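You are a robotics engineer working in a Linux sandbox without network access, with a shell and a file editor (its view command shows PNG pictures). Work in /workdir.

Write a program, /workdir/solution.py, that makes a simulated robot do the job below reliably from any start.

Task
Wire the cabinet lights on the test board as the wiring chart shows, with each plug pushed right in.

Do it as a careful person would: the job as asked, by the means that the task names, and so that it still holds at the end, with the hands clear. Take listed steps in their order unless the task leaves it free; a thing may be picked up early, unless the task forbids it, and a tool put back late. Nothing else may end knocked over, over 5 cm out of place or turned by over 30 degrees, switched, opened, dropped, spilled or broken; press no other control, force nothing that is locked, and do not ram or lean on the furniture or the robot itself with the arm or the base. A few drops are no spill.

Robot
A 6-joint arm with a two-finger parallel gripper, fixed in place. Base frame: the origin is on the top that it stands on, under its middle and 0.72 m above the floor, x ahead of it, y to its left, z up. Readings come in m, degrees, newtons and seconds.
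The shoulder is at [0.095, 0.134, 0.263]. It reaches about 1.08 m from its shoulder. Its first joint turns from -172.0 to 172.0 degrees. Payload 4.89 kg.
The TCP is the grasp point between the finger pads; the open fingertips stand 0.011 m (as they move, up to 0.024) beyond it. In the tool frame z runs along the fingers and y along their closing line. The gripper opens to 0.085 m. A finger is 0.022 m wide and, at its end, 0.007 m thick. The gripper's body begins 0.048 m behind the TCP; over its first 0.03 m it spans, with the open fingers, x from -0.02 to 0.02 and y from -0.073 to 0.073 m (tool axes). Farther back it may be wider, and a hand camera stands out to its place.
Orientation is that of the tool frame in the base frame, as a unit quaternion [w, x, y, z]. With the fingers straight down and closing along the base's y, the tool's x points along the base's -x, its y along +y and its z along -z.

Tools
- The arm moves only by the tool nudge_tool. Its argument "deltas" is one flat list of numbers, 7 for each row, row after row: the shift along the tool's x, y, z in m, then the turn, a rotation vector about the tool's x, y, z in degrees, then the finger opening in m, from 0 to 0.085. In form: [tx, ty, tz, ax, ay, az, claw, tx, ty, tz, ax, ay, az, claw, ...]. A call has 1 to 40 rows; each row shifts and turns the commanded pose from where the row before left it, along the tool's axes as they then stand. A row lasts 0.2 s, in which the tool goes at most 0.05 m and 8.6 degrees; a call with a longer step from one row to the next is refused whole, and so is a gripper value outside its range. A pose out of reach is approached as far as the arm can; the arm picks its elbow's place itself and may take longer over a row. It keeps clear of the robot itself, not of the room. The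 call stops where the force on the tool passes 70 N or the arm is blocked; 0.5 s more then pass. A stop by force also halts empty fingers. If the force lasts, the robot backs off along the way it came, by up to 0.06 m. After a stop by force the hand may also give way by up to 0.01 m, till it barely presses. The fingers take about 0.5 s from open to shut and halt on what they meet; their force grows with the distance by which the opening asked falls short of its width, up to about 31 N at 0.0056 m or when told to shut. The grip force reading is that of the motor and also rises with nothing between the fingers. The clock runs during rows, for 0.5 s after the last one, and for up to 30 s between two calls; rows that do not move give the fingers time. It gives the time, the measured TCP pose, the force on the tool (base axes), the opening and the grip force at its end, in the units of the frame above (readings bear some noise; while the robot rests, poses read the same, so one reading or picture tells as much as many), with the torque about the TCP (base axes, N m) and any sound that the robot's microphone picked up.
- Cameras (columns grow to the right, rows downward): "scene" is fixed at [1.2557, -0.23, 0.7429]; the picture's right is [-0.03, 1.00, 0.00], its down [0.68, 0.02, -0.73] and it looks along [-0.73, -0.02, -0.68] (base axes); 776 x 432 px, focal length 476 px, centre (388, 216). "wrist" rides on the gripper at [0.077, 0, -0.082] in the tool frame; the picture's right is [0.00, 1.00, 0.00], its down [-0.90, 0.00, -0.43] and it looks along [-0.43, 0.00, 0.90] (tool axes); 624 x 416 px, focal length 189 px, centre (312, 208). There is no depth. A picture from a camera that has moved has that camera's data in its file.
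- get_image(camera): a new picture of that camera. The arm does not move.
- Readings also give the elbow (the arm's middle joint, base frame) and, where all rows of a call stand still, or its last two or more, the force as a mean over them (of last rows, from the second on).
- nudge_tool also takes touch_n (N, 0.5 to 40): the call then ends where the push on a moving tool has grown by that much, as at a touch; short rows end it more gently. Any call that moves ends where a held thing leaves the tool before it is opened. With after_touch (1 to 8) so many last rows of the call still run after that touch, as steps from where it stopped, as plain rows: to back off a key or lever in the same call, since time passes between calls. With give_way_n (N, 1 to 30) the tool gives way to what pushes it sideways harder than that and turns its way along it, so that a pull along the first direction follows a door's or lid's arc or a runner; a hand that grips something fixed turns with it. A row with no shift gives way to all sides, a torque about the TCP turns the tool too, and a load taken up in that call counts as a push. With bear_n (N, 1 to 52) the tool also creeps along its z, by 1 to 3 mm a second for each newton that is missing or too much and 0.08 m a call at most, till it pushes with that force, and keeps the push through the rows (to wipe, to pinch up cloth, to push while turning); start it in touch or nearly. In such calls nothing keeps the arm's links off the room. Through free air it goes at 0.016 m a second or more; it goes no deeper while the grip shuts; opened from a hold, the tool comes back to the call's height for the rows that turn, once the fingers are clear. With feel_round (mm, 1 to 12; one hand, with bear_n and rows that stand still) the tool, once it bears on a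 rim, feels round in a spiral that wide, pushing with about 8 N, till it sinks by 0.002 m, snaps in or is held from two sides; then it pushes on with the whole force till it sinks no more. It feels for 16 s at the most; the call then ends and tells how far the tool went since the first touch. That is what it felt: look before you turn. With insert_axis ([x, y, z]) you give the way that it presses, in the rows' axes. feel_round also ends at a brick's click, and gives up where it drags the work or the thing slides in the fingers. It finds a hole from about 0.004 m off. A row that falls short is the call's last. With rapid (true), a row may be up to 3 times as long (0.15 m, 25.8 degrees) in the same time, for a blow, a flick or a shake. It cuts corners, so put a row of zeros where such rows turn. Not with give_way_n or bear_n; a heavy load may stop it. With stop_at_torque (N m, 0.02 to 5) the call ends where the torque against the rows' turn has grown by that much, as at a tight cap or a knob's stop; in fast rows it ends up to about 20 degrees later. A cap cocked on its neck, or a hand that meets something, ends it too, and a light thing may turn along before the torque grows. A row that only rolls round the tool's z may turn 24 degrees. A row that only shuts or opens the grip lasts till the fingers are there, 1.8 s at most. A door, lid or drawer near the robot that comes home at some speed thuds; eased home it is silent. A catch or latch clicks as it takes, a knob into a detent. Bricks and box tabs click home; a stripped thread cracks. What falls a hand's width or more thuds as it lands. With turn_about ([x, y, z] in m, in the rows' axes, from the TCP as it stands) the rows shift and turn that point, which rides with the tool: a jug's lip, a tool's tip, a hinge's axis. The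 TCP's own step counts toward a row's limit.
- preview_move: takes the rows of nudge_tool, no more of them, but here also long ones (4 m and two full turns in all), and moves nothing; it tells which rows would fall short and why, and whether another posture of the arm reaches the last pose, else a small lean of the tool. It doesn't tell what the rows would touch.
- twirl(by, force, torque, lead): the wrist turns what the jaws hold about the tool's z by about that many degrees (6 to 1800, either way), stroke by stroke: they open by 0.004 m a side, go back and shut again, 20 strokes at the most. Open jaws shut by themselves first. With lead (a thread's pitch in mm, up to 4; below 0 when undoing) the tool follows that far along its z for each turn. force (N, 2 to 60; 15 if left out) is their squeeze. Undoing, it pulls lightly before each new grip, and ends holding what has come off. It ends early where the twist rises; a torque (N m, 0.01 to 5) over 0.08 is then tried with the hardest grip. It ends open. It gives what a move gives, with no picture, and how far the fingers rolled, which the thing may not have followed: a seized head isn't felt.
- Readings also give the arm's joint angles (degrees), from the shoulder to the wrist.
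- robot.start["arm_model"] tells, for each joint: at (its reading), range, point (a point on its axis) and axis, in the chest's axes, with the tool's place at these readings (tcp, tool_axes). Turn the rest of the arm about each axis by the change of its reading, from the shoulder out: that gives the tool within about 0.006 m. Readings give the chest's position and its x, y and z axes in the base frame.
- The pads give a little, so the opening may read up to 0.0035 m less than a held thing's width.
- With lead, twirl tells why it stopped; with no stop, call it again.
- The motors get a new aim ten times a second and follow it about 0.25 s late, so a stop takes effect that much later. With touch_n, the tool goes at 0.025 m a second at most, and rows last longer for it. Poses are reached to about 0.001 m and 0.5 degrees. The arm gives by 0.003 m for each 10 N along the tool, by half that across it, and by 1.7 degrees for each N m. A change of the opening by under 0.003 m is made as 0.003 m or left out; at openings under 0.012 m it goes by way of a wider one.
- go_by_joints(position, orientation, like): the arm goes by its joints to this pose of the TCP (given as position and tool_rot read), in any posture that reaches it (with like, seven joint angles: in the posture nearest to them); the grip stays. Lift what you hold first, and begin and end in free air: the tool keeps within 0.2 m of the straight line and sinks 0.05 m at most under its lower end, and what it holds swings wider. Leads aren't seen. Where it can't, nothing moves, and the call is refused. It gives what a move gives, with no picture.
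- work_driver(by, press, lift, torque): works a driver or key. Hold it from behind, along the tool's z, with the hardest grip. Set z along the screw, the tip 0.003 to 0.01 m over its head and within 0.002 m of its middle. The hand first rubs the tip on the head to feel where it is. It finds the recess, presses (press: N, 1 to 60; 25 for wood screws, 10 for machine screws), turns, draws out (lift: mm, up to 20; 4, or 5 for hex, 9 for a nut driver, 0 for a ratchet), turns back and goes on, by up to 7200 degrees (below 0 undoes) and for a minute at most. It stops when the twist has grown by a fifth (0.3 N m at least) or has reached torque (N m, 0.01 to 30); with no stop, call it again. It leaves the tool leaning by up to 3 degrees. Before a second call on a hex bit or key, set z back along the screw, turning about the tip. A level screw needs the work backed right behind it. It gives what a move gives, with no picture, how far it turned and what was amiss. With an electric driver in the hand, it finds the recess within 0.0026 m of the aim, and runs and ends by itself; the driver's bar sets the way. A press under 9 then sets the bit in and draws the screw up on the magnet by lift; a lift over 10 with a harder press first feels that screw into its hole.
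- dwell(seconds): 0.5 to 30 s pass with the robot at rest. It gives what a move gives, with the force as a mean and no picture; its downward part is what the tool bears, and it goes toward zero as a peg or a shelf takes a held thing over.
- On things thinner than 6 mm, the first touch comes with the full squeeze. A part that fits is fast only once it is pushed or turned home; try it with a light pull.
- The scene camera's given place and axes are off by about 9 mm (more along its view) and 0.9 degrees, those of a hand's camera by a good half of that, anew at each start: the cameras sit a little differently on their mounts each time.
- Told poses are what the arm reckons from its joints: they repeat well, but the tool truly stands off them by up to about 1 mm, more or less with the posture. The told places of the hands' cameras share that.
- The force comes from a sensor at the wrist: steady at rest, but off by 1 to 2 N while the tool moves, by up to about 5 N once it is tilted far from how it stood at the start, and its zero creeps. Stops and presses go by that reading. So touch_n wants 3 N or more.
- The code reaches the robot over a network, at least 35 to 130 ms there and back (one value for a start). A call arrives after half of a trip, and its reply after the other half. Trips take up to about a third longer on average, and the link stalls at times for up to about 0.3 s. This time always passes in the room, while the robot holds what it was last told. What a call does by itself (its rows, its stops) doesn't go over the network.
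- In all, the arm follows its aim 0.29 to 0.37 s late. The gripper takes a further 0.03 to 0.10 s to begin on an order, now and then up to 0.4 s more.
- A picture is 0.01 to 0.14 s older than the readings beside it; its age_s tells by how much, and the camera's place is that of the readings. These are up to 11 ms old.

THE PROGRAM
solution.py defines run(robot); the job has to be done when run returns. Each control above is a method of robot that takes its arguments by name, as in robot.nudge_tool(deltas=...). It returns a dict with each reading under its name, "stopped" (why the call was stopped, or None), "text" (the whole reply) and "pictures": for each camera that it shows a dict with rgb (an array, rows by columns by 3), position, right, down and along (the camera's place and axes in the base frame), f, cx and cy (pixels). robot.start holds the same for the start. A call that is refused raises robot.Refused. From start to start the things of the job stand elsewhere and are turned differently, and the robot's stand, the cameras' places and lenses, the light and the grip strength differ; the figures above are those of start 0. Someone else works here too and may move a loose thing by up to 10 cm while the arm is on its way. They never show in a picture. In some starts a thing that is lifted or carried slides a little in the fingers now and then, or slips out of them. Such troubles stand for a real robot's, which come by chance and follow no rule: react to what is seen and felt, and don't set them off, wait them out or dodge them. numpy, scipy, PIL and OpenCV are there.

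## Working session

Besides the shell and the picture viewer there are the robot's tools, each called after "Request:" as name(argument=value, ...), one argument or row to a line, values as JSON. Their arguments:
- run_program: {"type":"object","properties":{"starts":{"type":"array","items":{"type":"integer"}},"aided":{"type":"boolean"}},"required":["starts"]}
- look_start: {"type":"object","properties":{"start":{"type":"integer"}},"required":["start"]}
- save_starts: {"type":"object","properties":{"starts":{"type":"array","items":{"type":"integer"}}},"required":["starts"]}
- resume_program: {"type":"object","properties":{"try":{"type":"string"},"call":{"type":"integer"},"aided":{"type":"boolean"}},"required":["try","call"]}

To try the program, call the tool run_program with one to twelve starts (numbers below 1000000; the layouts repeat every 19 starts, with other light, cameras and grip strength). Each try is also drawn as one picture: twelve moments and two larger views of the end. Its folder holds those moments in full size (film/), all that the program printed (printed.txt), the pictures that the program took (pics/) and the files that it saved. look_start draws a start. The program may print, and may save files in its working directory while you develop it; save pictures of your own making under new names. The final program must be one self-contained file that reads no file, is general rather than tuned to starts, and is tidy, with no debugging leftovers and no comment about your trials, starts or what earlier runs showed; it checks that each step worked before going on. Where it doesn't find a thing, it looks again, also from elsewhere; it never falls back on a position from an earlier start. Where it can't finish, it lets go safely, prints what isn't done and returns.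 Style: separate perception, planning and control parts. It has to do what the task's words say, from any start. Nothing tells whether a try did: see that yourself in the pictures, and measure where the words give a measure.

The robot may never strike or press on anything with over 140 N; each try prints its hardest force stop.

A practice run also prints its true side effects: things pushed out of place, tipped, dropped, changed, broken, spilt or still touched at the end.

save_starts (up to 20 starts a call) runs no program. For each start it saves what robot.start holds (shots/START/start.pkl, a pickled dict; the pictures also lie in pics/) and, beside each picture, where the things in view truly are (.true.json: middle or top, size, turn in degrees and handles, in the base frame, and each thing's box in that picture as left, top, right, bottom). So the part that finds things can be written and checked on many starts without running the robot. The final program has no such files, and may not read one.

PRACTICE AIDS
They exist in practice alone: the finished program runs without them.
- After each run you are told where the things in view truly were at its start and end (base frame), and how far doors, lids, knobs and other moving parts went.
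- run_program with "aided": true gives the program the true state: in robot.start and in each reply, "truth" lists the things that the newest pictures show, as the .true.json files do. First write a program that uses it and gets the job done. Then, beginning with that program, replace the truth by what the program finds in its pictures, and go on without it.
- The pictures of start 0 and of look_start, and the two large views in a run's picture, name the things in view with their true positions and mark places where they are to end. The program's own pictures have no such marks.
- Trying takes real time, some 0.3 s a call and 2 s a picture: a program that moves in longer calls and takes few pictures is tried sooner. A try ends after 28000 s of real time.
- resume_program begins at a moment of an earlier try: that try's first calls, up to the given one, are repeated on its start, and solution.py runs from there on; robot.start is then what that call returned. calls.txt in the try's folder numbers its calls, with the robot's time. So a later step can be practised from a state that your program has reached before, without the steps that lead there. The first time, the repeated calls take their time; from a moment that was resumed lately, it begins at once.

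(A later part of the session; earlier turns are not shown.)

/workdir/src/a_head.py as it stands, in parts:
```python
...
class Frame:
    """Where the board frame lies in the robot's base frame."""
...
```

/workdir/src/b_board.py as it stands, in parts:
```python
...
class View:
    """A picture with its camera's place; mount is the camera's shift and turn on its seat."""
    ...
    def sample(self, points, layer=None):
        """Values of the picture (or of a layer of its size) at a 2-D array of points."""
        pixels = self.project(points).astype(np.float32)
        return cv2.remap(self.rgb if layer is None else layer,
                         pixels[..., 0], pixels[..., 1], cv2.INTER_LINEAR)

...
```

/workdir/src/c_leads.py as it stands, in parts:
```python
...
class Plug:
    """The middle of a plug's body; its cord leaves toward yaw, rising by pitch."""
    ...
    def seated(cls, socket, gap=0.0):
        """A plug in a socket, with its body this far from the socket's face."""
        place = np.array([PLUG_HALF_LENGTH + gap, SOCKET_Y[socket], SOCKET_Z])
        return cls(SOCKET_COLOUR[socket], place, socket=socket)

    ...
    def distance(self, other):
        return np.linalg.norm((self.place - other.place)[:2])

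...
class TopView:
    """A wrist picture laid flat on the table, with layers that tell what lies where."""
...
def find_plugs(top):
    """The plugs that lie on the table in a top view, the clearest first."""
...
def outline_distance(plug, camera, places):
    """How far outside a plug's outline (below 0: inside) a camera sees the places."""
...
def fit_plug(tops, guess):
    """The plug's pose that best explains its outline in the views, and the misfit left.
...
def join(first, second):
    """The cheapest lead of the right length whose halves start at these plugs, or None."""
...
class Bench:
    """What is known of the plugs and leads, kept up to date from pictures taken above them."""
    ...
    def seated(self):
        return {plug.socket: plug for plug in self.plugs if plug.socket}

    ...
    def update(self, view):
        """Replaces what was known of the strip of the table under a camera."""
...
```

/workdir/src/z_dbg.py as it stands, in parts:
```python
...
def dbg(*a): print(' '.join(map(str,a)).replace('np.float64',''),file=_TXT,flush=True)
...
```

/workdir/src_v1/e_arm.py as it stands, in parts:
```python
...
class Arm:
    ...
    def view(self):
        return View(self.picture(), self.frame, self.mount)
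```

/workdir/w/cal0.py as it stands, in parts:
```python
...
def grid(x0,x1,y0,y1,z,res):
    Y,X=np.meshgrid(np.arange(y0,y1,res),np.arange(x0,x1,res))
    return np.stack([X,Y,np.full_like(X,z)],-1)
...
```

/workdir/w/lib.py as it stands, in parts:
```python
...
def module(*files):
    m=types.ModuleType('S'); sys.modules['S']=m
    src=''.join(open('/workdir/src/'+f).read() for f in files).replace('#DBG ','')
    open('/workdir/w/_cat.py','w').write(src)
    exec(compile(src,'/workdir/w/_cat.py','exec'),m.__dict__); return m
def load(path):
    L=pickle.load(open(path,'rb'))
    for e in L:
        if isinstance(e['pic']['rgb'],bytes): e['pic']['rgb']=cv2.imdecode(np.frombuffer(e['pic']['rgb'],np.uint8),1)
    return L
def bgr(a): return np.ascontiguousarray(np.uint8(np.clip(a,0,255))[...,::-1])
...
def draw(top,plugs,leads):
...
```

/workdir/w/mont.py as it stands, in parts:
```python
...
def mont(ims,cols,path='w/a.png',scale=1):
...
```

```bash
cd /workdir; cat > w/sum.py <<'E'
import sys,re
for d in sys.argv[1:]:
    print('==',d); line=''
    for l in open(d+'/dbg.txt'):
        l=l.strip()
        if l.startswith('MOVE'): print(line); line=re.sub(r'\s+',' ',l[5:])[:70]
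        elif l.startswith('close'): 
            m=re.findall(r'-?\d+\.?\d*',l); line+=' | fit z%s p%s m%s free%s,%s'%(m[2],m[4],m[5],m[6],m[7]) if m else ' | NOFIT'
        elif l.startswith('crowd'): line+=' | '+re.sub(r'\s+',' ',l[6:]).replace('None False ','')
        elif l.startswith('push'): line+=' | '+l.split()[-1]
        elif l.startswith('offset'): line+=' '+re.sub(r'\s+',' ',l[l.index('['):])
        elif l.startswith('gap'): line+=' g'+l.split()[-1]
        elif l.startswith('bench'):
            if not l.startswith('bench 14'): line+=' B'+l.split()[1]
            elif 'UNPAIRED' in l: line+=' U'
        elif 'stopped' in l and l.startswith('mv'): line+=' STOP'
        elif l.startswith(('spot','board')): line+=' '+l[:40]
    print(line)
E
python3 w/sum.py runs/014_start45 | cut -c1-220
```

```text
== runs/014_start45
 spot 0.709163 0.2499999999999688 0.60499 spot 0.67181176 0.24870488054050555 0.58 board Frame(x=(0.23947150073841894), y=( B6 B12
0.0 white [ 0.141 -0.354 0.006] -15 B out | fit z6.0 p-0.0 m0.109 free7.0,-0.2 | [20. 0.] | in [-0.2 -0. 0.3] g-0.16
-6.0 white [ 0.114 -0.422 0.006] 52 C in | fit z6.0 p-0.0 m0.095 free6.7,0.1 | [20. 0.] | in [ 0.5 -0.1 0.4] g0.05
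0.0 white [ 0.062 -0.234 0.006] -8 B in | fit z6.0 p-0.0 m0.108 free6.8,-0.3 | [20. 0.] | in [0.4 0. 0.2] g0.24
-6.0 white [ 0.066 -0.176 0.006] -15 A out | fit z6.0 p0.0 m0.106 free6.4,0.6 | [20. 0.] | in [-0.1 -0. 0.3] g0.35
0.0 black [ 0.09 -0.095 0.006] -15 POWER SUPPLY out | fit z6.0 p-0.0 m0.143 free3.9,-0.9 | [20. 0.] | in [-0.2 -0.2 0.7] g-0.2
-6.0 black [ 0.104 -0.037 0.006] -45 DIMMER power | fit z6.0 p-0.0 m0.116 free4.3,-1.3 | [20. 0.] | in [ 0.9 -0.3 0.5] g-0.49
0.0 blue [0.102 0.074 0.006] 30 DIMMER sensor | fit z6.0 p0.0 m0.113 free6.6,1.0 | [20. 0.] | in [ 0.2 -0. 0.5] g0.06
-6.0 blue [0.057 0.119 0.006] -30 MOTION SENSOR out | fit z6.0 p-0.0 m0.105 free6.6,0.3 | [20. 0.] | in [-0.3 -0.3 0.5] g-0.48
0.0 white [0.088 0.172 0.006] -30 DIMMER stove | fit z6.0 p-0.0 m0.124 free6.9,0.1 | [20. 0.] | in [ 0.4 -0.1 0.6] g0.04
-6.0 white [0.104 0.226 0.006] -60 D in | fit z6.0 p-0.0 m0.119 free7.3,-0.1 | [20. 0.] | in [ 0.2 -0.2 0.6] g0.15
0.0 white [0.057 0.306 0.006] -15 D out | fit z6.0 p-0.0 m0.189 free7.4,0.6 | [20. 0.] | in [ 0.3 -0.2 0.5] g-0.1
-6.0 white [0.072 0.361 0.006] -38 E in | fit z6.0 p-0.0 m0.263 free6.9,-0.3
-6.0 white [0.07 0.361 0.006] -38 E in | fit z6.0 p0.0 m0.276 free6.9,0.3
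-6.0 white [0.072 0.361 0.006] -38 E in | fit z6.0 p-0.0 m0.26 free6.5,-0.7 | None None [15. 7.]
4.6 white [ 0.139 -0.137 0.006] -15 DIMMER sink | fit z6.0 p0.0 m0.093 free6.2,1.0 | cord beside False [20. 0.] | jammed STOP
3.6 white [ 0.151 -0.142 0.006] -8 DIMMER sink | fit z6.0 p-0.0 m0.116 free6.7,-0.4 | [20. 0.] | in [ 0.2 -0.1 0.3] g0.09
3.0 white [ 0.127 -0.246 0.006] 67 A in | fit z6.0 p0.0 m0.086 free7.0,1.8 | cord across False [20. 0.] STOP
3.0 white [ 0.139 -0.214 0.006] 83 A in | fit z9.9 p-3.6 m0.081 free9.9,-3.6 | cord across True [20. 0.] | in [ 0.5 -0. 1.4] g0.14
-6.0 white [0.072 0.361 0.006] -38 E in | fit z6.0 p-0.0 m0.262 free7.0,-0.3 | None None [15. 7.]
-6.0 white [0.072 0.36 0.006] -38 E in | fit z6.0 p-0.0 m0.265 free6.7,-0.5 | None None [15. 7.]
-6.0 white [0.072 0.36 0.006] -38 E in | fit z6.0 p-0.0 m0.267 free7.0,-0.1 | None None [15. 7.]
-6.0 white [0.072 0.361 0.006] -38 E in | fit z6.0 p-0.0 m0.264 free7.5,0.0 | None None [15. 7.]
-6.0 white [0.07 0.362 0.006] -38 E in | fit z6.0 p-0.0 m0.262 free6.2,-0.7 | None None [15. 7.]
-6.0 white [0.072 0.36 0.006] -38 E in | fit z6.0 p-0.0 m0.257 free6.4,-0.4 | None None [15. 7.]
-6.0 white [0.072 0.36 0.006] -38 E in | fit z6.0 p-0.0 m0.269 free6.8,-0.5 | None None [15. 7.]
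-6.0 white [0.07 0.362 0.006] -38 E in | fit z6.0 p0.0 m0.267 free6.6,1.0 | None None [15. 7.]
-6.0 white [0.072 0.36 0.006] -38 E in | fit z6.0 p-0.0 m0.264 free6.6,-0.5 | None None [15. 7.]
-6.0 white [0.072 0.361 0.006] -38 E in | fit z6.0 p-0.0 m0.264 free6.6,-0.1 | None None [15. 7.]
-6.0 white [0.07 0.362 0.006] -38 E in | fit z6.0 p-0.0 m0.266 free7.0,-0.5 | None None [15. 7.]
-6.0 white [0.07 0.362 0.006] -38 E in | fit z6.0 p-0.0 m0.272 free7.4,0.0 | None None [15. 7.]
-6.0 white [0.072 0.361 0.006] -38 E in | fit z6.0 p-0.0 m0.265 free6.8,-1.1 | None None [15. 7.]
-6.0 white [0.07 0.361 0.006] -38 E in | fit z6.0 p-0.0 m0.273 free6.9,0.1 | None None [15. 7.]
-6.0 white [0.072 0.361 0.006] -38 E in | fit z6.0 p-0.0 m0.267 free6.9,-0.4 | None None [15. 7.]
-6.0 white [0.07 0.362 0.006] -38 E in | fit z6.0 p-0.0 m0.269 free6.8,-0.4 | None None [15. 7.]
-6.0 white [0.072 0.361 0.006] -38 E in | fit z6.0 p-0.0 m0.257 free6.2,-0.5 | None None [15. 7.]
-6.0 white [0.07 0.361 0.006] -38 E in | fit z6.0 p-0.0 m0.266 free7.2,-0.2 | None None [15. 7.]
-6.0 white [0.072 0.36 0.006] -38 E in | fit z6.0 p-0.0 m0.261 free7.4,-0.5 | None None [15. 7.]
-6.0 white [0.07 0.362 0.006] -38 E in | fit z6.0 p-0.0 m0.257 free6.1,-0.8 | None None [15. 7.]
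-6.0 white [0.07 0.362 0.006] -38 E in | fit z6.0 p-0.0 m0.265 free6.3,-0.4 | None None [15. 7.]
-6.0 white [0.07 0.362 0.006] -38 E in | fit z6.0 p-0.0 m0.262 free6.9,-0.2 | None None [15. 7.]
-6.0 white [0.072 0.36 0.006] -38 E in | fit z6.0 p-0.0 m0.257 free6.6,-0.6 | None None [15. 7.]
-6.0 white [0.072 0.36 0.006] -38 E in | fit z6.0 p-0.0 m0.268 free6.7,-0.1 | None None [15. 7.]
-6.0 white [0.072 0.361 0.006] -38 E in | fit z6.0 p-0.0 m0.261 free6.9,-0.9 | None None [15. 7.]
-6.0 white [0.07 0.361 0.006] -38 E in | fit z6.0 p-0.0 m0.262 free6.5,-0.1 | None None [15. 7.]
-6.0 white [0.07 0.362 0.006] -38 E in | fit z6.0 p-0.0 m0.268 free6.8,-0.1 | None None [15. 7.]
-6.0 white [0.072 0.361 0.006] -38 E in | fit z6.0 p-0.0 m0.266 free7.0,-0.1 | None None [15. 7.]
-6.0 white [0.072 0.36 0.006] -38 E in | fit z6.0 p-0.0 m0.266 free6.8,-0.6 | None None [15. 7.]
-6.0 white [0.072 0.361 0.006] -38 E in | fit z6.0 p0.0 m0.259 free6.7,0.3 | None None [15. 7.]
-6.0 white [0.072 0.36 0.006] -38 E in | fit z6.0 p0.0 m0.26 free7.0,0.5 | None None [15. 7.]
-6.0 white [0.072 0.36 0.006] -38 E in | fit z6.0 p-0.0 m0.266 free7.2,-1.3 | None None [15. 7.]
-6.0 white [0.072 0.36 0.006] -38 E in | fit z6.0 p0.0 m0.271 free6.8,-0.0 | None None [15. 7.]
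-6.0 white [0.07 0.362 0.006] -38 E in | fit z6.0 p-0.0 m0.267 free6.6,-0.3 | None None [15. 7.]
-6.0 white [0.072 0.361 0.006] -38 E in | fit z6.0 p-0.0 m0.271 free6.8,-0.3 | None None [15. 7.]
-6.0 white [0.072 0.36 0.006] -38 E in | fit z6.0 p-0.0 m0.267 free7.4,-0.3 | None None [15. 7.]
-6.0 white [0.072 0.361 0.006] -38 E in | fit z6.0 p0.0 m0.267 free7.0,0.3 | None None [15. 7.]
-6.0 white [0.072 0.361 0.006] -38 E in | fit z6.0 p0.0 m0.263 free6.3,0.3 | None None [15. 7.]
-6.0 white [0.072 0.361 0.006] -38 E in | fit z6.0 p-0.0 m0.266 free6.8,-0.2 | None None [15. 7.]
-6.0 white [0.07 0.362 0.006] -38 E in | fit z6.0 p-0.0 m0.27 free7.4,-0.4 | None None [15. 7.]
-6.0 white [0.07 0.362 0.006] -38 E in | fit z6.0 p-0.0 m0.267 free7.0,0.0 | None None [15. 7.]
-6.0 white [0.072 0.361 0.006] -38 E in | fit z6.0 p-0.0 m0.262 free7.0,-0.4 | None None [15. 7.]
```

View /workdir/runs/014_start45/film.png

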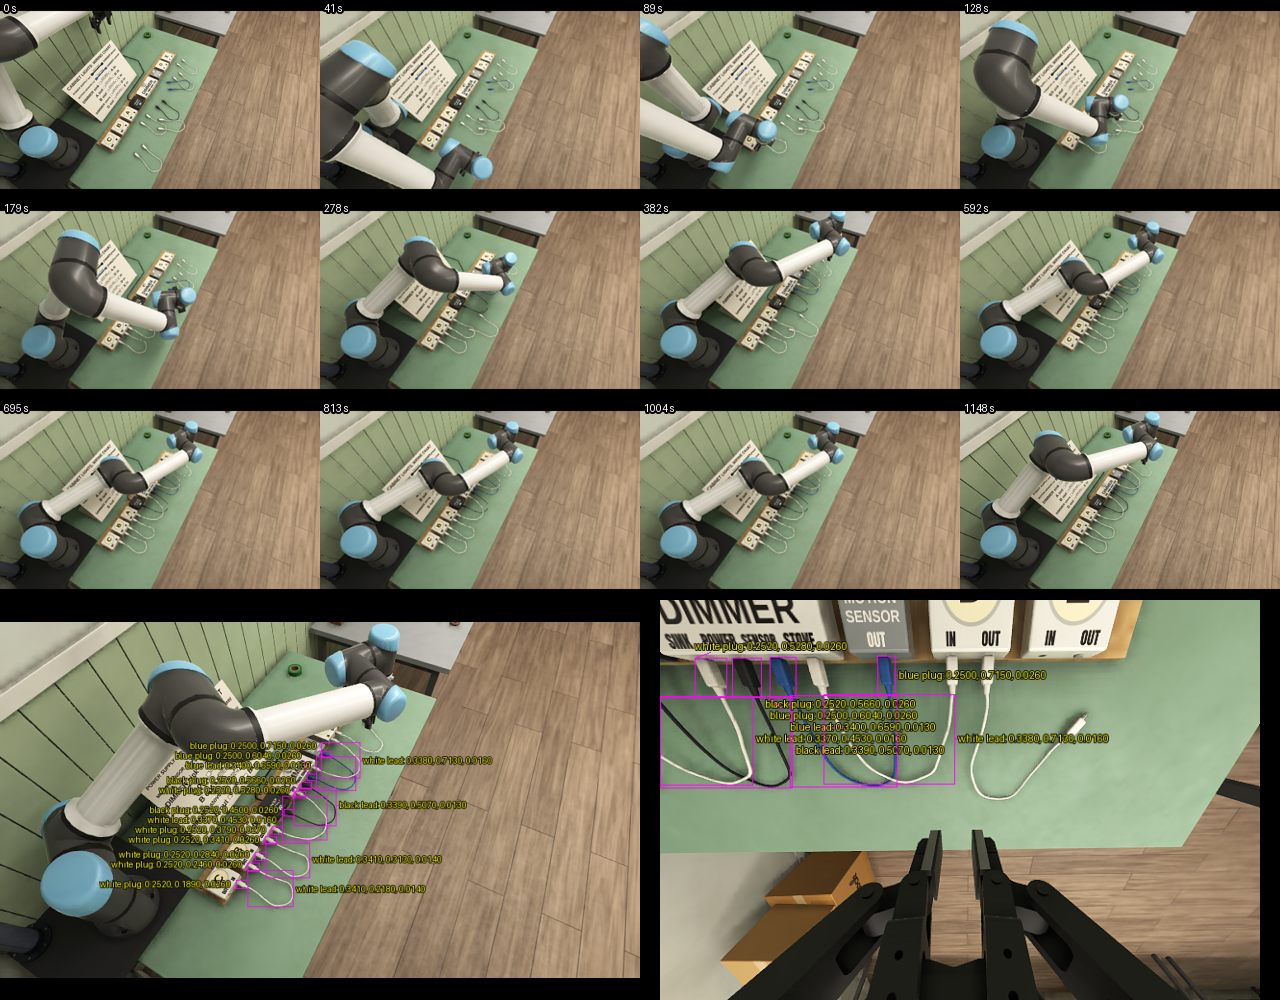

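```bash
cd /workdir; awk '/MOVE 4.6/{f=1} /MOVE 3.6/{f=0} f' runs/014_start45/dbg.txt | cut -c1-260 | grep -v bench; python3 w/sum.py runs/014_start38 runs/014_start41 runs/014_start48 | cut -c1-220
```

```text
MOVE 4.6 white [ 0.139 -0.137  0.006] -15 DIMMER sink
  mv t400.2 [239.9, -112.7, 74.1] ylr -15.1 19.9 0.0 off [-0.5, 0.0, 1.0] F [0.6, 0.2, -0.4] w 0.0207  
  pic 61 wrist
  mv t401.9 [214.4, -208.9, 73.8] ylr -15.1 19.9 0.0 off [-0.1, 0.5, 0.7] F [1.0, 0.3, -0.5] w 0.0207  
  pic 62 wrist
close [([138.9, -136.7, 6.0], (-14.2), (0.0), (0.093), ((6.2), (1.0)))]
crowd cord beside False [20.  0.]
  mv t404.9 [155.7, -140.9, 45.4] ylr -14.2 20.0 -0.1 off [-0.1, 0.1, 0.1] F [1.1, -0.5, -0.2] w 0.0207  
  mv t406.5 [150.2, -138.8, 30.4] ylr -14.2 20.0 -0.1 off [-0.3, 0.8, 0.1] F [1.2, -0.3, 0.0] w 0.0207  
  mv t407.7 [150.5, -138.9, 30.4] ylr -14.2 20.0 0.1 off [0.1, 0.4, 0.1] F [1.0, -0.3, 0.4] w 0.012  
  mv t409.8 [42.3, -57.1, 50.9] ylr 0.0 19.9 0.1 off [-0.8, 0.0, 0.1] F [0.6, -0.3, 0.0] w 0.012  
  mv t411.0 [38.1, -57.5, 50.6] ylr 0.0 19.9 0.1 off [0.0, -0.4, -0.2] F [0.9, -0.2, -0.3] w 0.012  
  mv t412.7 [32.3, -57.0, 51.0] ylr -0.0 19.6 -0.1 off [2.2, 0.3, 0.3] F [5.9, -0.2, -1.8] w 0.012  
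  mv t413.9 [30.5, -57.0, 51.2] ylr -0.1 19.3 -0.0 off [3.9, 0.3, 0.5] F [10.2, -1.0, -2.9] w 0.012  
  mv t415.0 [29.3, -56.8, 51.6] ylr -0.0 18.6 -0.2 off [6.2, 0.5, 0.9] F [16.3, -1.6, -4.4] w 0.012  
  mv t416.2 [28.0, -56.9, 52.2] ylr -0.0 18.4 -0.1 off [8.4, 0.4, 1.5] F [21.6, -1.6, -4.3] w 0.012  
  mv t417.4 [27.0, -56.7, 53.2] ylr -0.1 18.1 -0.1 off [10.9, 0.6, 2.5] F [29.0, -1.8, -3.0] w 0.012  
  mv t418.5 [25.0, -56.9, 53.8] ylr -0.1 18.1 -0.1 off [12.4, 0.4, 3.1] F [33.3, -2.0, -2.1] w 0.012  
  mv t419.6 [22.2, -56.9, 54.0] ylr -0.1 18.1 -0.0 off [13.1, 0.4, 3.3] F [33.6, -2.1, -0.5] w 0.012  
  mv t420.8 [17.6, -57.1, 53.8] ylr -0.1 18.1 -0.0 off [12.0, 0.2, 3.1] F [31.6, -2.7, 0.4] w 0.012  
push DIMMER sink [0. 0.] jammed
  mv t423.0 [30.2, -57.0, 51.3] ylr -0.0 20.0 -0.1 off [0.6, 0.3, 0.6] F [0.7, 0.0, -0.5] w 0.012  
  mv t424.5 [42.7, -56.6, 51.2] ylr -0.0 20.0 -0.1 off [0.5, 0.7, 0.5] F [0.2, -0.6, -0.5] w 0.012  
  mv t425.7 [47.8, -57.2, 51.0] ylr -0.0 20.0 -0.1 off [0.7, 0.1, 0.3] F [0.6, -0.2, -0.5] w 0.012  
  mv t427.8 [162.9, -147.4, 51.5] ylr -0.0 20.0 -0.1 off [1.1, 0.0, 0.1] F [0.2, -0.1, -0.1] w 0.012  
  mv t429.7 [163.3, -147.3, 32.1] ylr -0.0 20.0 -0.1 off [1.1, 0.1, 5.1] F [0.7, 0.0, 1.1] w 0.012 stopped in row 5: the force on the tool changed by as much as was asked; the commanded pose now lies on the row's line, as far along as the tool got 
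  mv t430.8 [163.3, -147.3, 32.1] ylr -0.0 20.0 -0.1 off [0.0, -0.0, 0.0] F [0.7, -0.1, 0.3] w 0.0207  
  mv t431.8 [176.3, -147.6, 69.7] ylr -0.0 20.0 -0.1 off [-0.7, -0.4, 0.0] F [0.9, 0.0, -0.1] w 0.0207  
  mv t433.5 [171.9, -152.5, 183.3] ylr -0.1 0.0 0.1 off [-0.1, 0.2, 0.3] F [-0.1, 0.1, -0.6] w 0.0207  
  pic 63 wrist
== runs/014_start38
 spot 0.72067815 0.45754833995936145 -0.2 spot 0.7264645 0.4275483399593621 -0.297 board Frame(x=(0.4285660990466187), y=(- B6 B10
0.0 white [0.185 0.283 0.006] -15 D out | fit z6.0 p0.0 m0.112 free6.8,0.9 | [30. 0.] | in [ 0.9 -0.9 0.2] g0.51
-6.0 white [0.194 0.345 0.006] -97 E in | fit z6.0 p-0.0 m0.152 free7.7,-1.1 | [38. 0.] | in [-1.6 -1.1 0.5] g0.7
0.0 white [ 0.08 -0.29 0.006] -38 A out | fit z6.0 p0.0 m0.076 free7.5,2.1 | [20. 0.] | in [-0.2 -0.6 0.2] g0.41
-6.0 white [ 0.045 -0.344 0.006] -8 B in | fit z6.0 p-0.0 m0.076 free7.4,0.3 | [20. 0.] | in [-0. -0.6 0.2] g0.36
1.9 white [0.153 0.087 0.006] 7 DIMMER stove | fit z6.0 p0.0 m0.104 free8.0,2.2 | [20. 0.] | in [ 0.6 -0.7 0.4] g0.46
-6.0 white [0.153 0.161 0.006] -52 D in | fit z6.0 p0.0 m0.089 free6.1,1.9 | [20. 0.] | in [-0.2 -0.5 0.4] g0.11
1.0 blue [0.057 0.14 0.006] -15 MOTION SENSOR out | fit z6.0 p-0.0 m0.077 free6.1,-0.2 | [20. 0.] | in [-0.1 -1. 0.4] g-0.62
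-5.0 blue [0.047 0.08 0.006] -8 DIMMER sensor | fit z6.0 p0.0 m0.087 free6.2,1.2 | cord beside False [20. 0.] | in [ 1.2 -0.6 0.3] g-0.13
3.0 black [ 0.122 -0.061 0.006] 38 POWER SUPPLY out | fit z6.0 p-0.0 m0.143 free4.8,-1.9 | [20. 0.] | in [-0.4 -0.8 0.3] g-0.4
-6.0 black [ 0.08 -0.017 0.006] -45 DIMMER power | fit z6.0 p-0.0 m0.119 free4.7,-3.0 | [20. 0.] | in [-0.2 -0.7 0.7] g-0.31
3.6 white [ 0.051 -0.193 0.006] -22 A in | fit z6.0 p-0.0 m0.081 free7.3,-0.9 | [20. 0.] | in [-0.2 -0.9 0.6] g0.44
3.0 white [ 0.074 -0.138 0.006] -22 DIMMER sink | fit z6.0 p-0.0 m0.082 free7.3,-3.5 | cord across False [20. 0.] STOP
-5.0 white [ 0.102 -0.142 0.006] -45 DIMMER sink | fit z6.0 p-0.0 m0.077 free7.7,-2.3 | cord beside False [20. 0.] | in [-0.8 -0.8 0.4] g0.59
16.8 white [ 0.149 -0.337 0.006] -45 C in | fit z6.0 p-0.0 m0.043 free7.3,-1.1 | plug False [10. 0.] STOP
4.8 white [ 0.179 -0.363 0.006] -45 C in | fit z6.0 p0.0 m0.063 free6.1,4.5 | [10. 0.] | in [-0.5 -0.7 0.4] g0.45
-6.0 white [ 0.163 -0.317 0.006] -83 B out | fit z6.0 p0.0 m0.092 free7.1,0.7 | [10. 0.] | in [-1.1 -0.6 0.2] g0.35 g0.45 g0.45 g0.39 g0.63 g0.26 g-0.19 g0.65 g-0.12 g0.28 g0.93 g0.26 g-0.45 g0.34 g0.55 g1.06 g0.69
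== runs/014_start41
 spot 0.63382274 0.2499999999999688 0.524 spot 0.6812773 0.24370488054050565 0.532 board Frame(x=(0.241093233951385), y=(0. B6 B12
0.0 white [ 0.051 -0.227 0.006] -8 B in | fit z6.0 p-0.0 m0.071 free6.6,-0.6 | [20. 0.] | in [-0.1 -0.9 0.6] g-0.14
-6.0 white [ 0.055 -0.168 0.006] -30 A out | fit z6.0 p0.0 m0.081 free6.9,0.5 | [20. 0.] | in [ 0.1 -0.8 0.4] g0.05
1.2 black [ 0.07 -0.049 0.006] -15 POWER SUPPLY out | fit z6.0 p-0.0 m0.148 free4.7,0.3 | [20. 0.] | in [-0.6 -1. 0.2] g-0.47
-6.0 black [0.086 0.005 0.006] -45 DIMMER power | fit z6.0 p-0.0 m0.13 free4.6,-2.0 | [20. 0.] | in [-0.4 -1. 0.1] g-0.25
0.0 white [ 0.118 -0.154 0.006] -22 DIMMER sink | fit z6.0 p0.0 m0.091 free7.5,0.7 | [20. 0.] | in [ 0. -0.8 0.5] g0.3
0.0 blue [0.108 0.052 0.006] 7 DIMMER sensor | fit z6.0 p-0.0 m0.087 free6.0,-0.0 | [20. 0.] | in [-0.3 -0.7 0.4] g-0.46
-6.0 blue [0.09 0.109 0.006] -38 MOTION SENSOR out | fit z6.0 p-0.0 m0.079 free7.0,0.0 | [20. 0.] | in [-0.6 -0.7 0.4] g-0.2
0.0 white [0.066 0.163 0.006] 22 DIMMER stove | fit z6.0 p-0.0 m0.076 free7.2,0.0 | [20. 0.] | in [ 0.5 -0.6 0.4] g0.14
-6.0 white [0.041 0.211 0.006] -38 D in | fit z6.0 p-0.0 m0.077 free7.1,0.5 | [20. 0.] | in [-0.9 -0.8 0.4] g-0.34
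0.0 white [0.139 0.3 0.006] -22 D out | fit z6.0 p-0.0 m0.15 free7.7,0.4 | [20. 0.] | in [ 0.3 -1.1 0.4] g0.11
-6.0 white [0.153 0.355 0.006] -75 E in | fit z6.0 p-0.0 m0.143 free8.3,0.2 | [20. 0.] | in [-0.8 -0.8 0.4] g0.26
3.0 white [ 0.076 -0.235 0.006] 38 A in | fit z6.0 p0.0 m0.075 free7.9,-0.9 | cord across False [20. 0.] STOP
3.0 white [ 0.124 -0.228 0.006] 67 A in | fit z6.0 p0.0 m0.051 free7.7,-0.3 | cord across False [20. 0.] STOP
3.0 white [ 0.139 -0.199 0.006] 75 A in | fit z9.3 p-4.9 m0.054 free9.3,-4.9 | cord beside True [20. 0.] | in [ 0.8 -1.1 1.3] g0.09
16.8 white [ 0.047 -0.435 0.006] 7 B out | fit z-7.0 p-15.2 m0.04 free-7.0,-15.2 | plug True [20. 0.] | jammed STOP
0.0 white [ 0.07 -0.401 0.006] 0 B out | fit z6.0 p0.0 m0.073 free6.3,0.7 | [20. 0.] | in [ 0.3 -1.1 0.6] g0.2
-6.0 white [ 0.064 -0.466 0.006] 38 C in | fit z6.0 p-0.0 m0.082 free6.8,0.3 | [20. 0.] | in [ 0.6 -1. 0.3] g-0.16 g0.0 g-0.05 g-0.21 g-0.06 g-0.0 g-0.56 g-0.15 g-0.29 g-0.48 g0.21 g-0.25 g0.45 g0.1 g0.2
== runs/014_start48
 spot 0.6789705 0.15499999999997083 0.589 spot 0.7085317 0.14870488054050768 0.592 board Frame(x=(0.14264237045332037), y=( B6 B11
1.5 blue [0.126 0.066 0.006] 15 DIMMER sensor | fit z6.0 p0.0 m0.086 free6.8,0.6 | [20. 0.] | in [-0.1 -0.7 1. ] g-0.25 B13 B13 B13 B15
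-6.0 blue [0.1 0.121 0.006] -45 MOTION SENSOR out | fit z6.0 p-0.0 m0.074 free6.6,-0.3 | [20. 0.] | in [-1.1 -0.7 0.7] g0.06 B15
0.0 white [ 0.108 -0.344 0.006] 0 B out | fit z6.0 p0.0 m0.078 free6.5,0.8 | [20. 0.] | in [ 0.5 -0.9 0.7] g0.49
-6.0 white [ 0.092 -0.421 0.006] 38 C in | fit z6.0 p0.0 m0.083 free6.1,2.3 | [30. 0.] | in [ 1.3 -0.8 0.7] g0.89 g0.8 g0.66 B15
0.0 white [0.064 0.195 0.006] 7 DIMMER stove | fit z6.0 p-0.0 m0.097 free7.3,0.4 | [20. 0.] | in [ 0.5 -0.9 0.6] g0.45
-6.0 white [0.053 0.244 0.006] -52 D in | fit z6.0 p0.0 m0.097 free6.9,0.7 | [20. 0.] | in [-1.3 -0.8 0.4] g0.31
0.0 white [0.11 0.318 0.006] -22 D out | fit z6.0 p-0.0 m0.172 free7.7,-0.7 | [20. 0.] | in [ 0.4 -1. 0.3] g0.08
-6.0 white [0.129 0.365 0.006] -67 E in | fit z6.0 p0.0 m0.175 free8.1,0.5 | [20. 0.] | in [-1.7 -0.9 0.5] g0.03
0.4 white [ 0.127 -0.283 0.006] -22 B in | fit z6.0 p0.0 m0.079 free6.4,1.1 | [20. 0.] | in [ 0.3 -0.7 0.6] g0.7
-5.0 white [ 0.147 -0.222 0.006] -60 A out | fit z6.0 p-0.0 m0.067 free7.1,-0.3 | cord beside False [20. 0.] | in [ 0.2 -0.8 1.2] g0.7
2.8 white [ 0.053 -0.187 0.006] -22 A in | fit z6.0 p-0.0 m0.079 free6.9,0.0 | [20. 0.] | in [ 0. -0.8 0.5] g0.34
-6.0 white [ 0.08 -0.133 0.006] -30 DIMMER sink | fit z6.0 p0.0 m0.088 free6.8,1.0 | [20. 0.] | in [-0.2 -0.7 0.4] g0.3
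0.0 black [ 0.124 -0.051 0.006] 30 POWER SUPPLY out | fit z6.0 p-0.0 m0.15 free4.0,-0.5 | [20. 0.] | in [-0.2 -0.7 0.1] g-0.2
-6.0 black [ 0.086 -0.006 0.006] -45 DIMMER power | fit z6.0 p-0.0 m0.133 free4.1,-2.9 | [20. 0.] | in [-0.9 -0.7 0.5] g-0.13 g0.75 g0.63 g0.26 g0.95 g0.84 g0.49 g0.3 g-0.2 g0.28 g0.15 g-0.2 g0.25 g-0.21 g0.4 g-0.1 g-0.0
```

```bash
cd /workdir; awk '/MOVE.*E in/{n++} n==3' runs/014_start45/dbg.txt | cut -c1-260 | grep -v bench | head -14; cat > w/v3.py <<'E'
from lib import *
S=module('a_head.py','b_board.py','c_leads.py')
L=load(sys.argv[1]+'/log.pkl'); ims=[]
for k in map(int,sys.argv[2:]):
    tops=[]
    for e in L[k:k+2]:
        _,colour,place,yaw=e['tag']
        tops.append(S.TopView(S.View(e['pic'],S.Frame(*e['frame']),e['mount']),place,0.07,0.0005))
    plug=S.Plug(colour,place,yaw)
    gs=[f for t in tops for f in S.find_plugs(t) if f.colour==colour and f.distance(plug)<0.015]
    pose,m=min((S.fit_plug(tops,g) for g in gs),key=lambda f:f[1],default=(plug,9))
    print(k,len(gs),pose.place*1000,np.degrees(pose.yaw),m,[t.view.place for t in tops])
    for t in tops:
        im=bgr(t.view.sample(t.grid)); d=S.outline_distance(pose,t.view.place,t.grid.reshape(-1,3)).reshape(t.grid.shape[:2])
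        so=cv2.cvtColor(np.uint8(255*np.maximum(t.bodies[colour],t.grey)),cv2.COLOR_GRAY2BGR); so[abs(d)<0.00025]=(0,0,255)
        ims+=[im,so]
mont(ims,4,scale=1.15)
E
python3 w/v3.py runs/014_start45 $(awk '/MOVE.*E in/{n++} n==3' runs/014_start45/dbg.txt | grep pic | head -1 | awk '{print $2}') $(awk '/MOVE.*D out/{n++} n==1' runs/014_start45/dbg.txt | grep pic | head -1 | awk '{print $2}')
```

```text
MOVE -6.0 white [0.072 0.361 0.006] -38 E in
  mv t384.2 [136.3, 255.3, 80.4] ylr -37.6 14.8 0.0 off [-0.3, 0.4, 0.8] F [0.1, 0.2, -0.1] w 0.0207  
  pic 58 wrist
  mv t385.9 [75.4, 175.5, 79.9] ylr -37.5 14.8 0.2 off [-0.4, -0.1, 0.3] F [0.4, 0.1, 0.1] w 0.0207  
  pic 59 wrist
close [([72.8, 359.1, 6.0], (-36.4), (-0.0), (0.26), ((6.5), (-0.7)))]
crowd None None [15.  7.]
  mv t391.2 [112.9, 295.8, 76.0] ylr -32.3 2.8 0.1 off [-7.8, -26.3, 40.0] F [-0.1, -0.5, -0.4] w 0.016  
  mv t392.4 [113.0, 295.8, 76.0] ylr -32.3 2.8 0.1 off [0.1, 0.0, 0.0] F [-0.3, -0.2, -0.4] w 0.0207  
  mv t393.7 [114.2, 293.2, 116.5] ylr -32.3 2.8 0.5 off [-0.3, -1.5, 0.5] F [0.2, -0.2, -0.4] w 0.0207  
  mv t395.7 [151.2, 247.5, 183.5] ylr -0.2 0.2 -0.1 off [0.5, 1.0, 0.5] F [-0.5, 0.3, -0.2] w 0.0207  
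  pic 60 wrist
MOVE 4.6 white [ 0.139 -0.137  0.006] -15 DIMMER sink
  mv t400.2 [239.9, -112.7, 74.1] ylr -15.1 19.9 0.0 off [-0.5, 0.0, 1.0] F [0.6, 0.2, -0.4] w 0.0207  
58 2 [ 72.791 359.111   6.001] -36.44317529306032 0.2602440845089125 [array([0.093, 0.291, 0.176]), array([0.031, 0.211, 0.176])]
48 2 [ 59.302 303.312   6.002] -15.006896466453425 0.18898564554084346 [array([0.06 , 0.178, 0.174]), array([0.085, 0.274, 0.174])]
```

View /workdir/w/a.png

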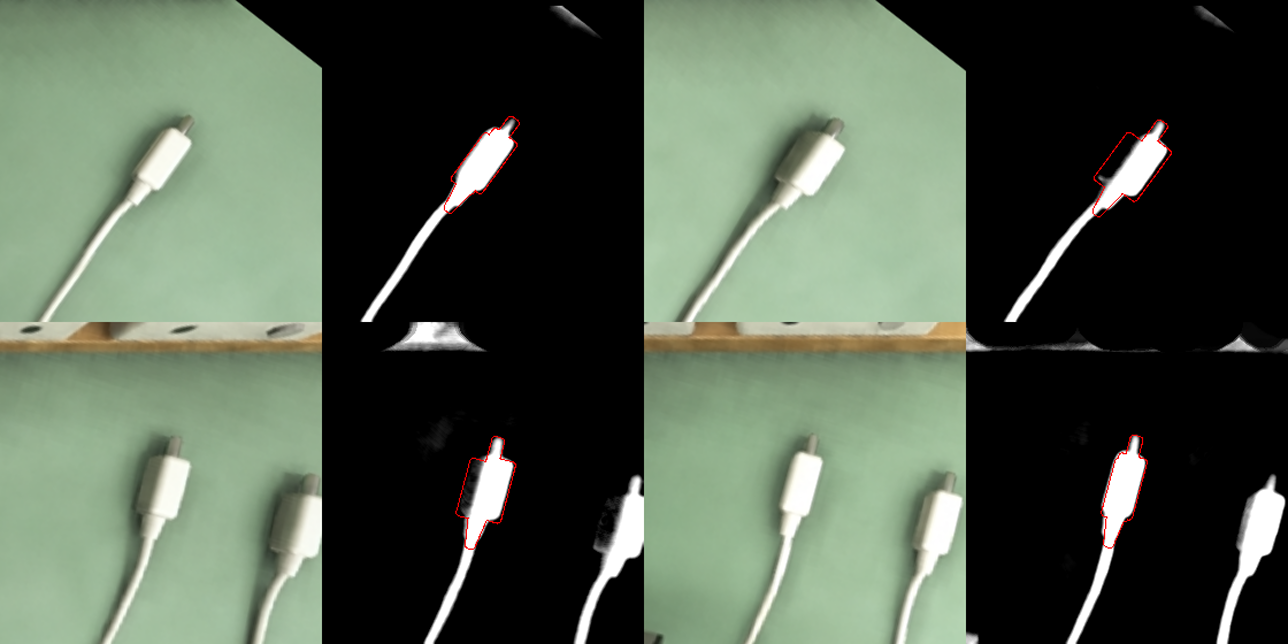

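```bash
cd /workdir; cat > w/peak.py <<'E'
import sys,re,ast,numpy as np
for d in sys.argv[1:]:
    out=[]; buf=[]
    for l in open(d+'/dbg.txt'):
        if l.startswith('  mv'):
            m=re.match(r'  mv t(\S+) (\[.*?\]) ylr (\S+) (\S+) (\S+) off (\[.*?\]) F (\[.*?\]) w (\S+)(.*)',l)
            buf.append((ast.literal_eval(m[2]),float(m[4]),ast.literal_eval(m[6]),ast.literal_eval(m[7]),'snap' in l))
        elif l.startswith('push'):
            k=len(buf)
            while k>0 and buf[k-1][2][0]>0.9: k-=1
            seq=buf[k:] or buf[-1:]
            n=next((i for i,s in enumerate(seq) if s[4]),len(seq)-1)
            out.append('%.0f/%.0f%s%s'%(max(s[3][0] for s in seq[:n+1]),seq[-1][3][0],'' if l.split()[-1] in('in','home') else l.split()[-1][0].upper(),'~' if max(abs(s[3][2]) for s in seq)>12 else '')); buf=[]
    print(d[5:],' '.join(out))
E
python3 w/peak.py runs/014_*; python3 w/push.py runs/014_start45 | grep -i 'sink\|A in'; grep -n 'bench 1[35]' runs/014_start48/dbg.txt | sed 's/|.*UNP/ UNP/' | cut -c1-200; grep -B1 'bench 1[35]' runs/014_start48/dbg.txt | grep pic
cat > w/v4.py <<'E'
from lib import *
S=module('a_head.py','b_board.py','c_leads.py')
L=load(sys.argv[1]+'/log.pkl'); ims=[]
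for k in map(int,sys.argv[2:]):
    e=L[k]; b=S.Bench()
    b.plugs=[S.Plug.seated(s) for s in e['tag'][1]]
    b.update(S.View(e['pic'],S.Frame(*e['frame']),e['mount']))
    im=draw(b.top,b.plugs,b.leads)[:300,90:-90]; cv2.putText(im,str(k),(5,290),0,0.6,(0,0,0),2); ims.append(im)
    print(k,[(p.colour[:3],np.round(p.place[:2]*1000).astype(int).tolist(),round(p.score,2)) for p in b.loose])
mont(ims,2,scale=1.2)
E
```

```text
014_start38 12/19 13/20 22/26 13/19 20/30 8/25 17/24 19/27 22/29 23/32 22/29 12/18 19/23 12/15
014_start41 15/25 14/20 15/27 14/19 9/20 14/19 12/23 18/30 20/26 22/25 13/20 15/22 16/16J~ 22/28 9/17
014_start45 17/19 17/22 14/23 15/21 14/23 10/20 21/28 19/27 15/27 20/26 21/26 34/32J 24/29 18/28
014_start48 23/25 19/30 18/31 10/20 17/21 12/21 12/19 10/18 16/20 14/21 17/26 15/21 13/20 13/18
  DIMMER sink [0. 0.] jammed             lean 20 32.3(6,-0,-2) 30.5(10,-1,-3) 29.3(16,-2,-4) 28.0(22,-2,-4) 27.0(29,-2,-3) 25.0(33,-2,-2) 22.2(34,-2,-0) 17.6(32,-3,0)
  DIMMER sink [0. 0.] in                 lean 20 31.8(6,-2,-1) 29.9(12,-4,-2) 28.5(18,-1,-4) 25.0(18,-1,-6) 23.6(24,-2,-6)* 23.5(29,-2,-7)
  A in [0. 0.] in                        lean 20 31.6(7,-2,-1) 30.0(12,-2,-0) 28.6(18,-3,-2) 25.0(17,-2,-2)* 23.9(22,-4,-3) 23.8(28,-5,-4)
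53:bench 13 whi (110,316)-(135,363) 16/59  UNPAIRED ['black(124,-52)']
56:bench 13 whi (108,-344)-(110,-405) 11/20  UNPAIRED ['black(124,-52)']
59:bench 13 whi (108,-344)-(110,-405) 11/20  UNPAIRED ['black(124,-52)']
65:bench 15 whi (110,316)-(135,363) 25/32  UNPAIRED ['black(143,-235)']
96:bench 15 whi (110,316)-(135,363) 25/34  UNPAIRED ['black(143,-235)']
193:bench 15 whi B out-C in 6/74  UNPAIRED ['black(147,-237)']
  pic 11 wrist
  pic 12 wrist
  pic 13 wrist
  pic 15 wrist
  pic 19 wrist
  pic 32 wrist
```

```bash
cd /workdir; python3 w/v4.py runs/014_start48 11 14 15 32
```

```text
11 [('bla', [124, -52], np.float32(1.69)), ('whi', [80, -134], np.float32(1.68)), ('whi', [64, 196], np.float32(1.67)), ('blu', [100, 122], np.float32(1.65)), ('whi', [55, 256], np.float32(1.59))]
14 [('whi', [108, -346], np.float32(1.7)), ('whi', [80, -133], np.float32(1.7)), ('whi', [126, -283], np.float32(1.68)), ('whi', [53, -188], np.float32(1.67)), ('whi', [151, -230], np.float32(1.65)), ('bla', [126, -50], np.float32(1.6)), ('bla', [94, -1], np.float32(1.2))]
15 [('whi', [53, -184], np.float32(1.69)), ('whi', [127, -282], np.float32(1.65)), ('whi', [110, -404], np.float32(1.64)), ('whi', [108, -343], np.float32(1.59)), ('whi', [149, -225], np.float32(1.43)), ('bla', [143, -235], np.float32(1.32))]
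32 [('whi', [127, -282], np.float32(1.68)), ('whi', [53, -183], np.float32(1.67)), ('whi', [153, -227], np.float32(1.45)), ('bla', [147, -237], np.float32(1.09))]
```

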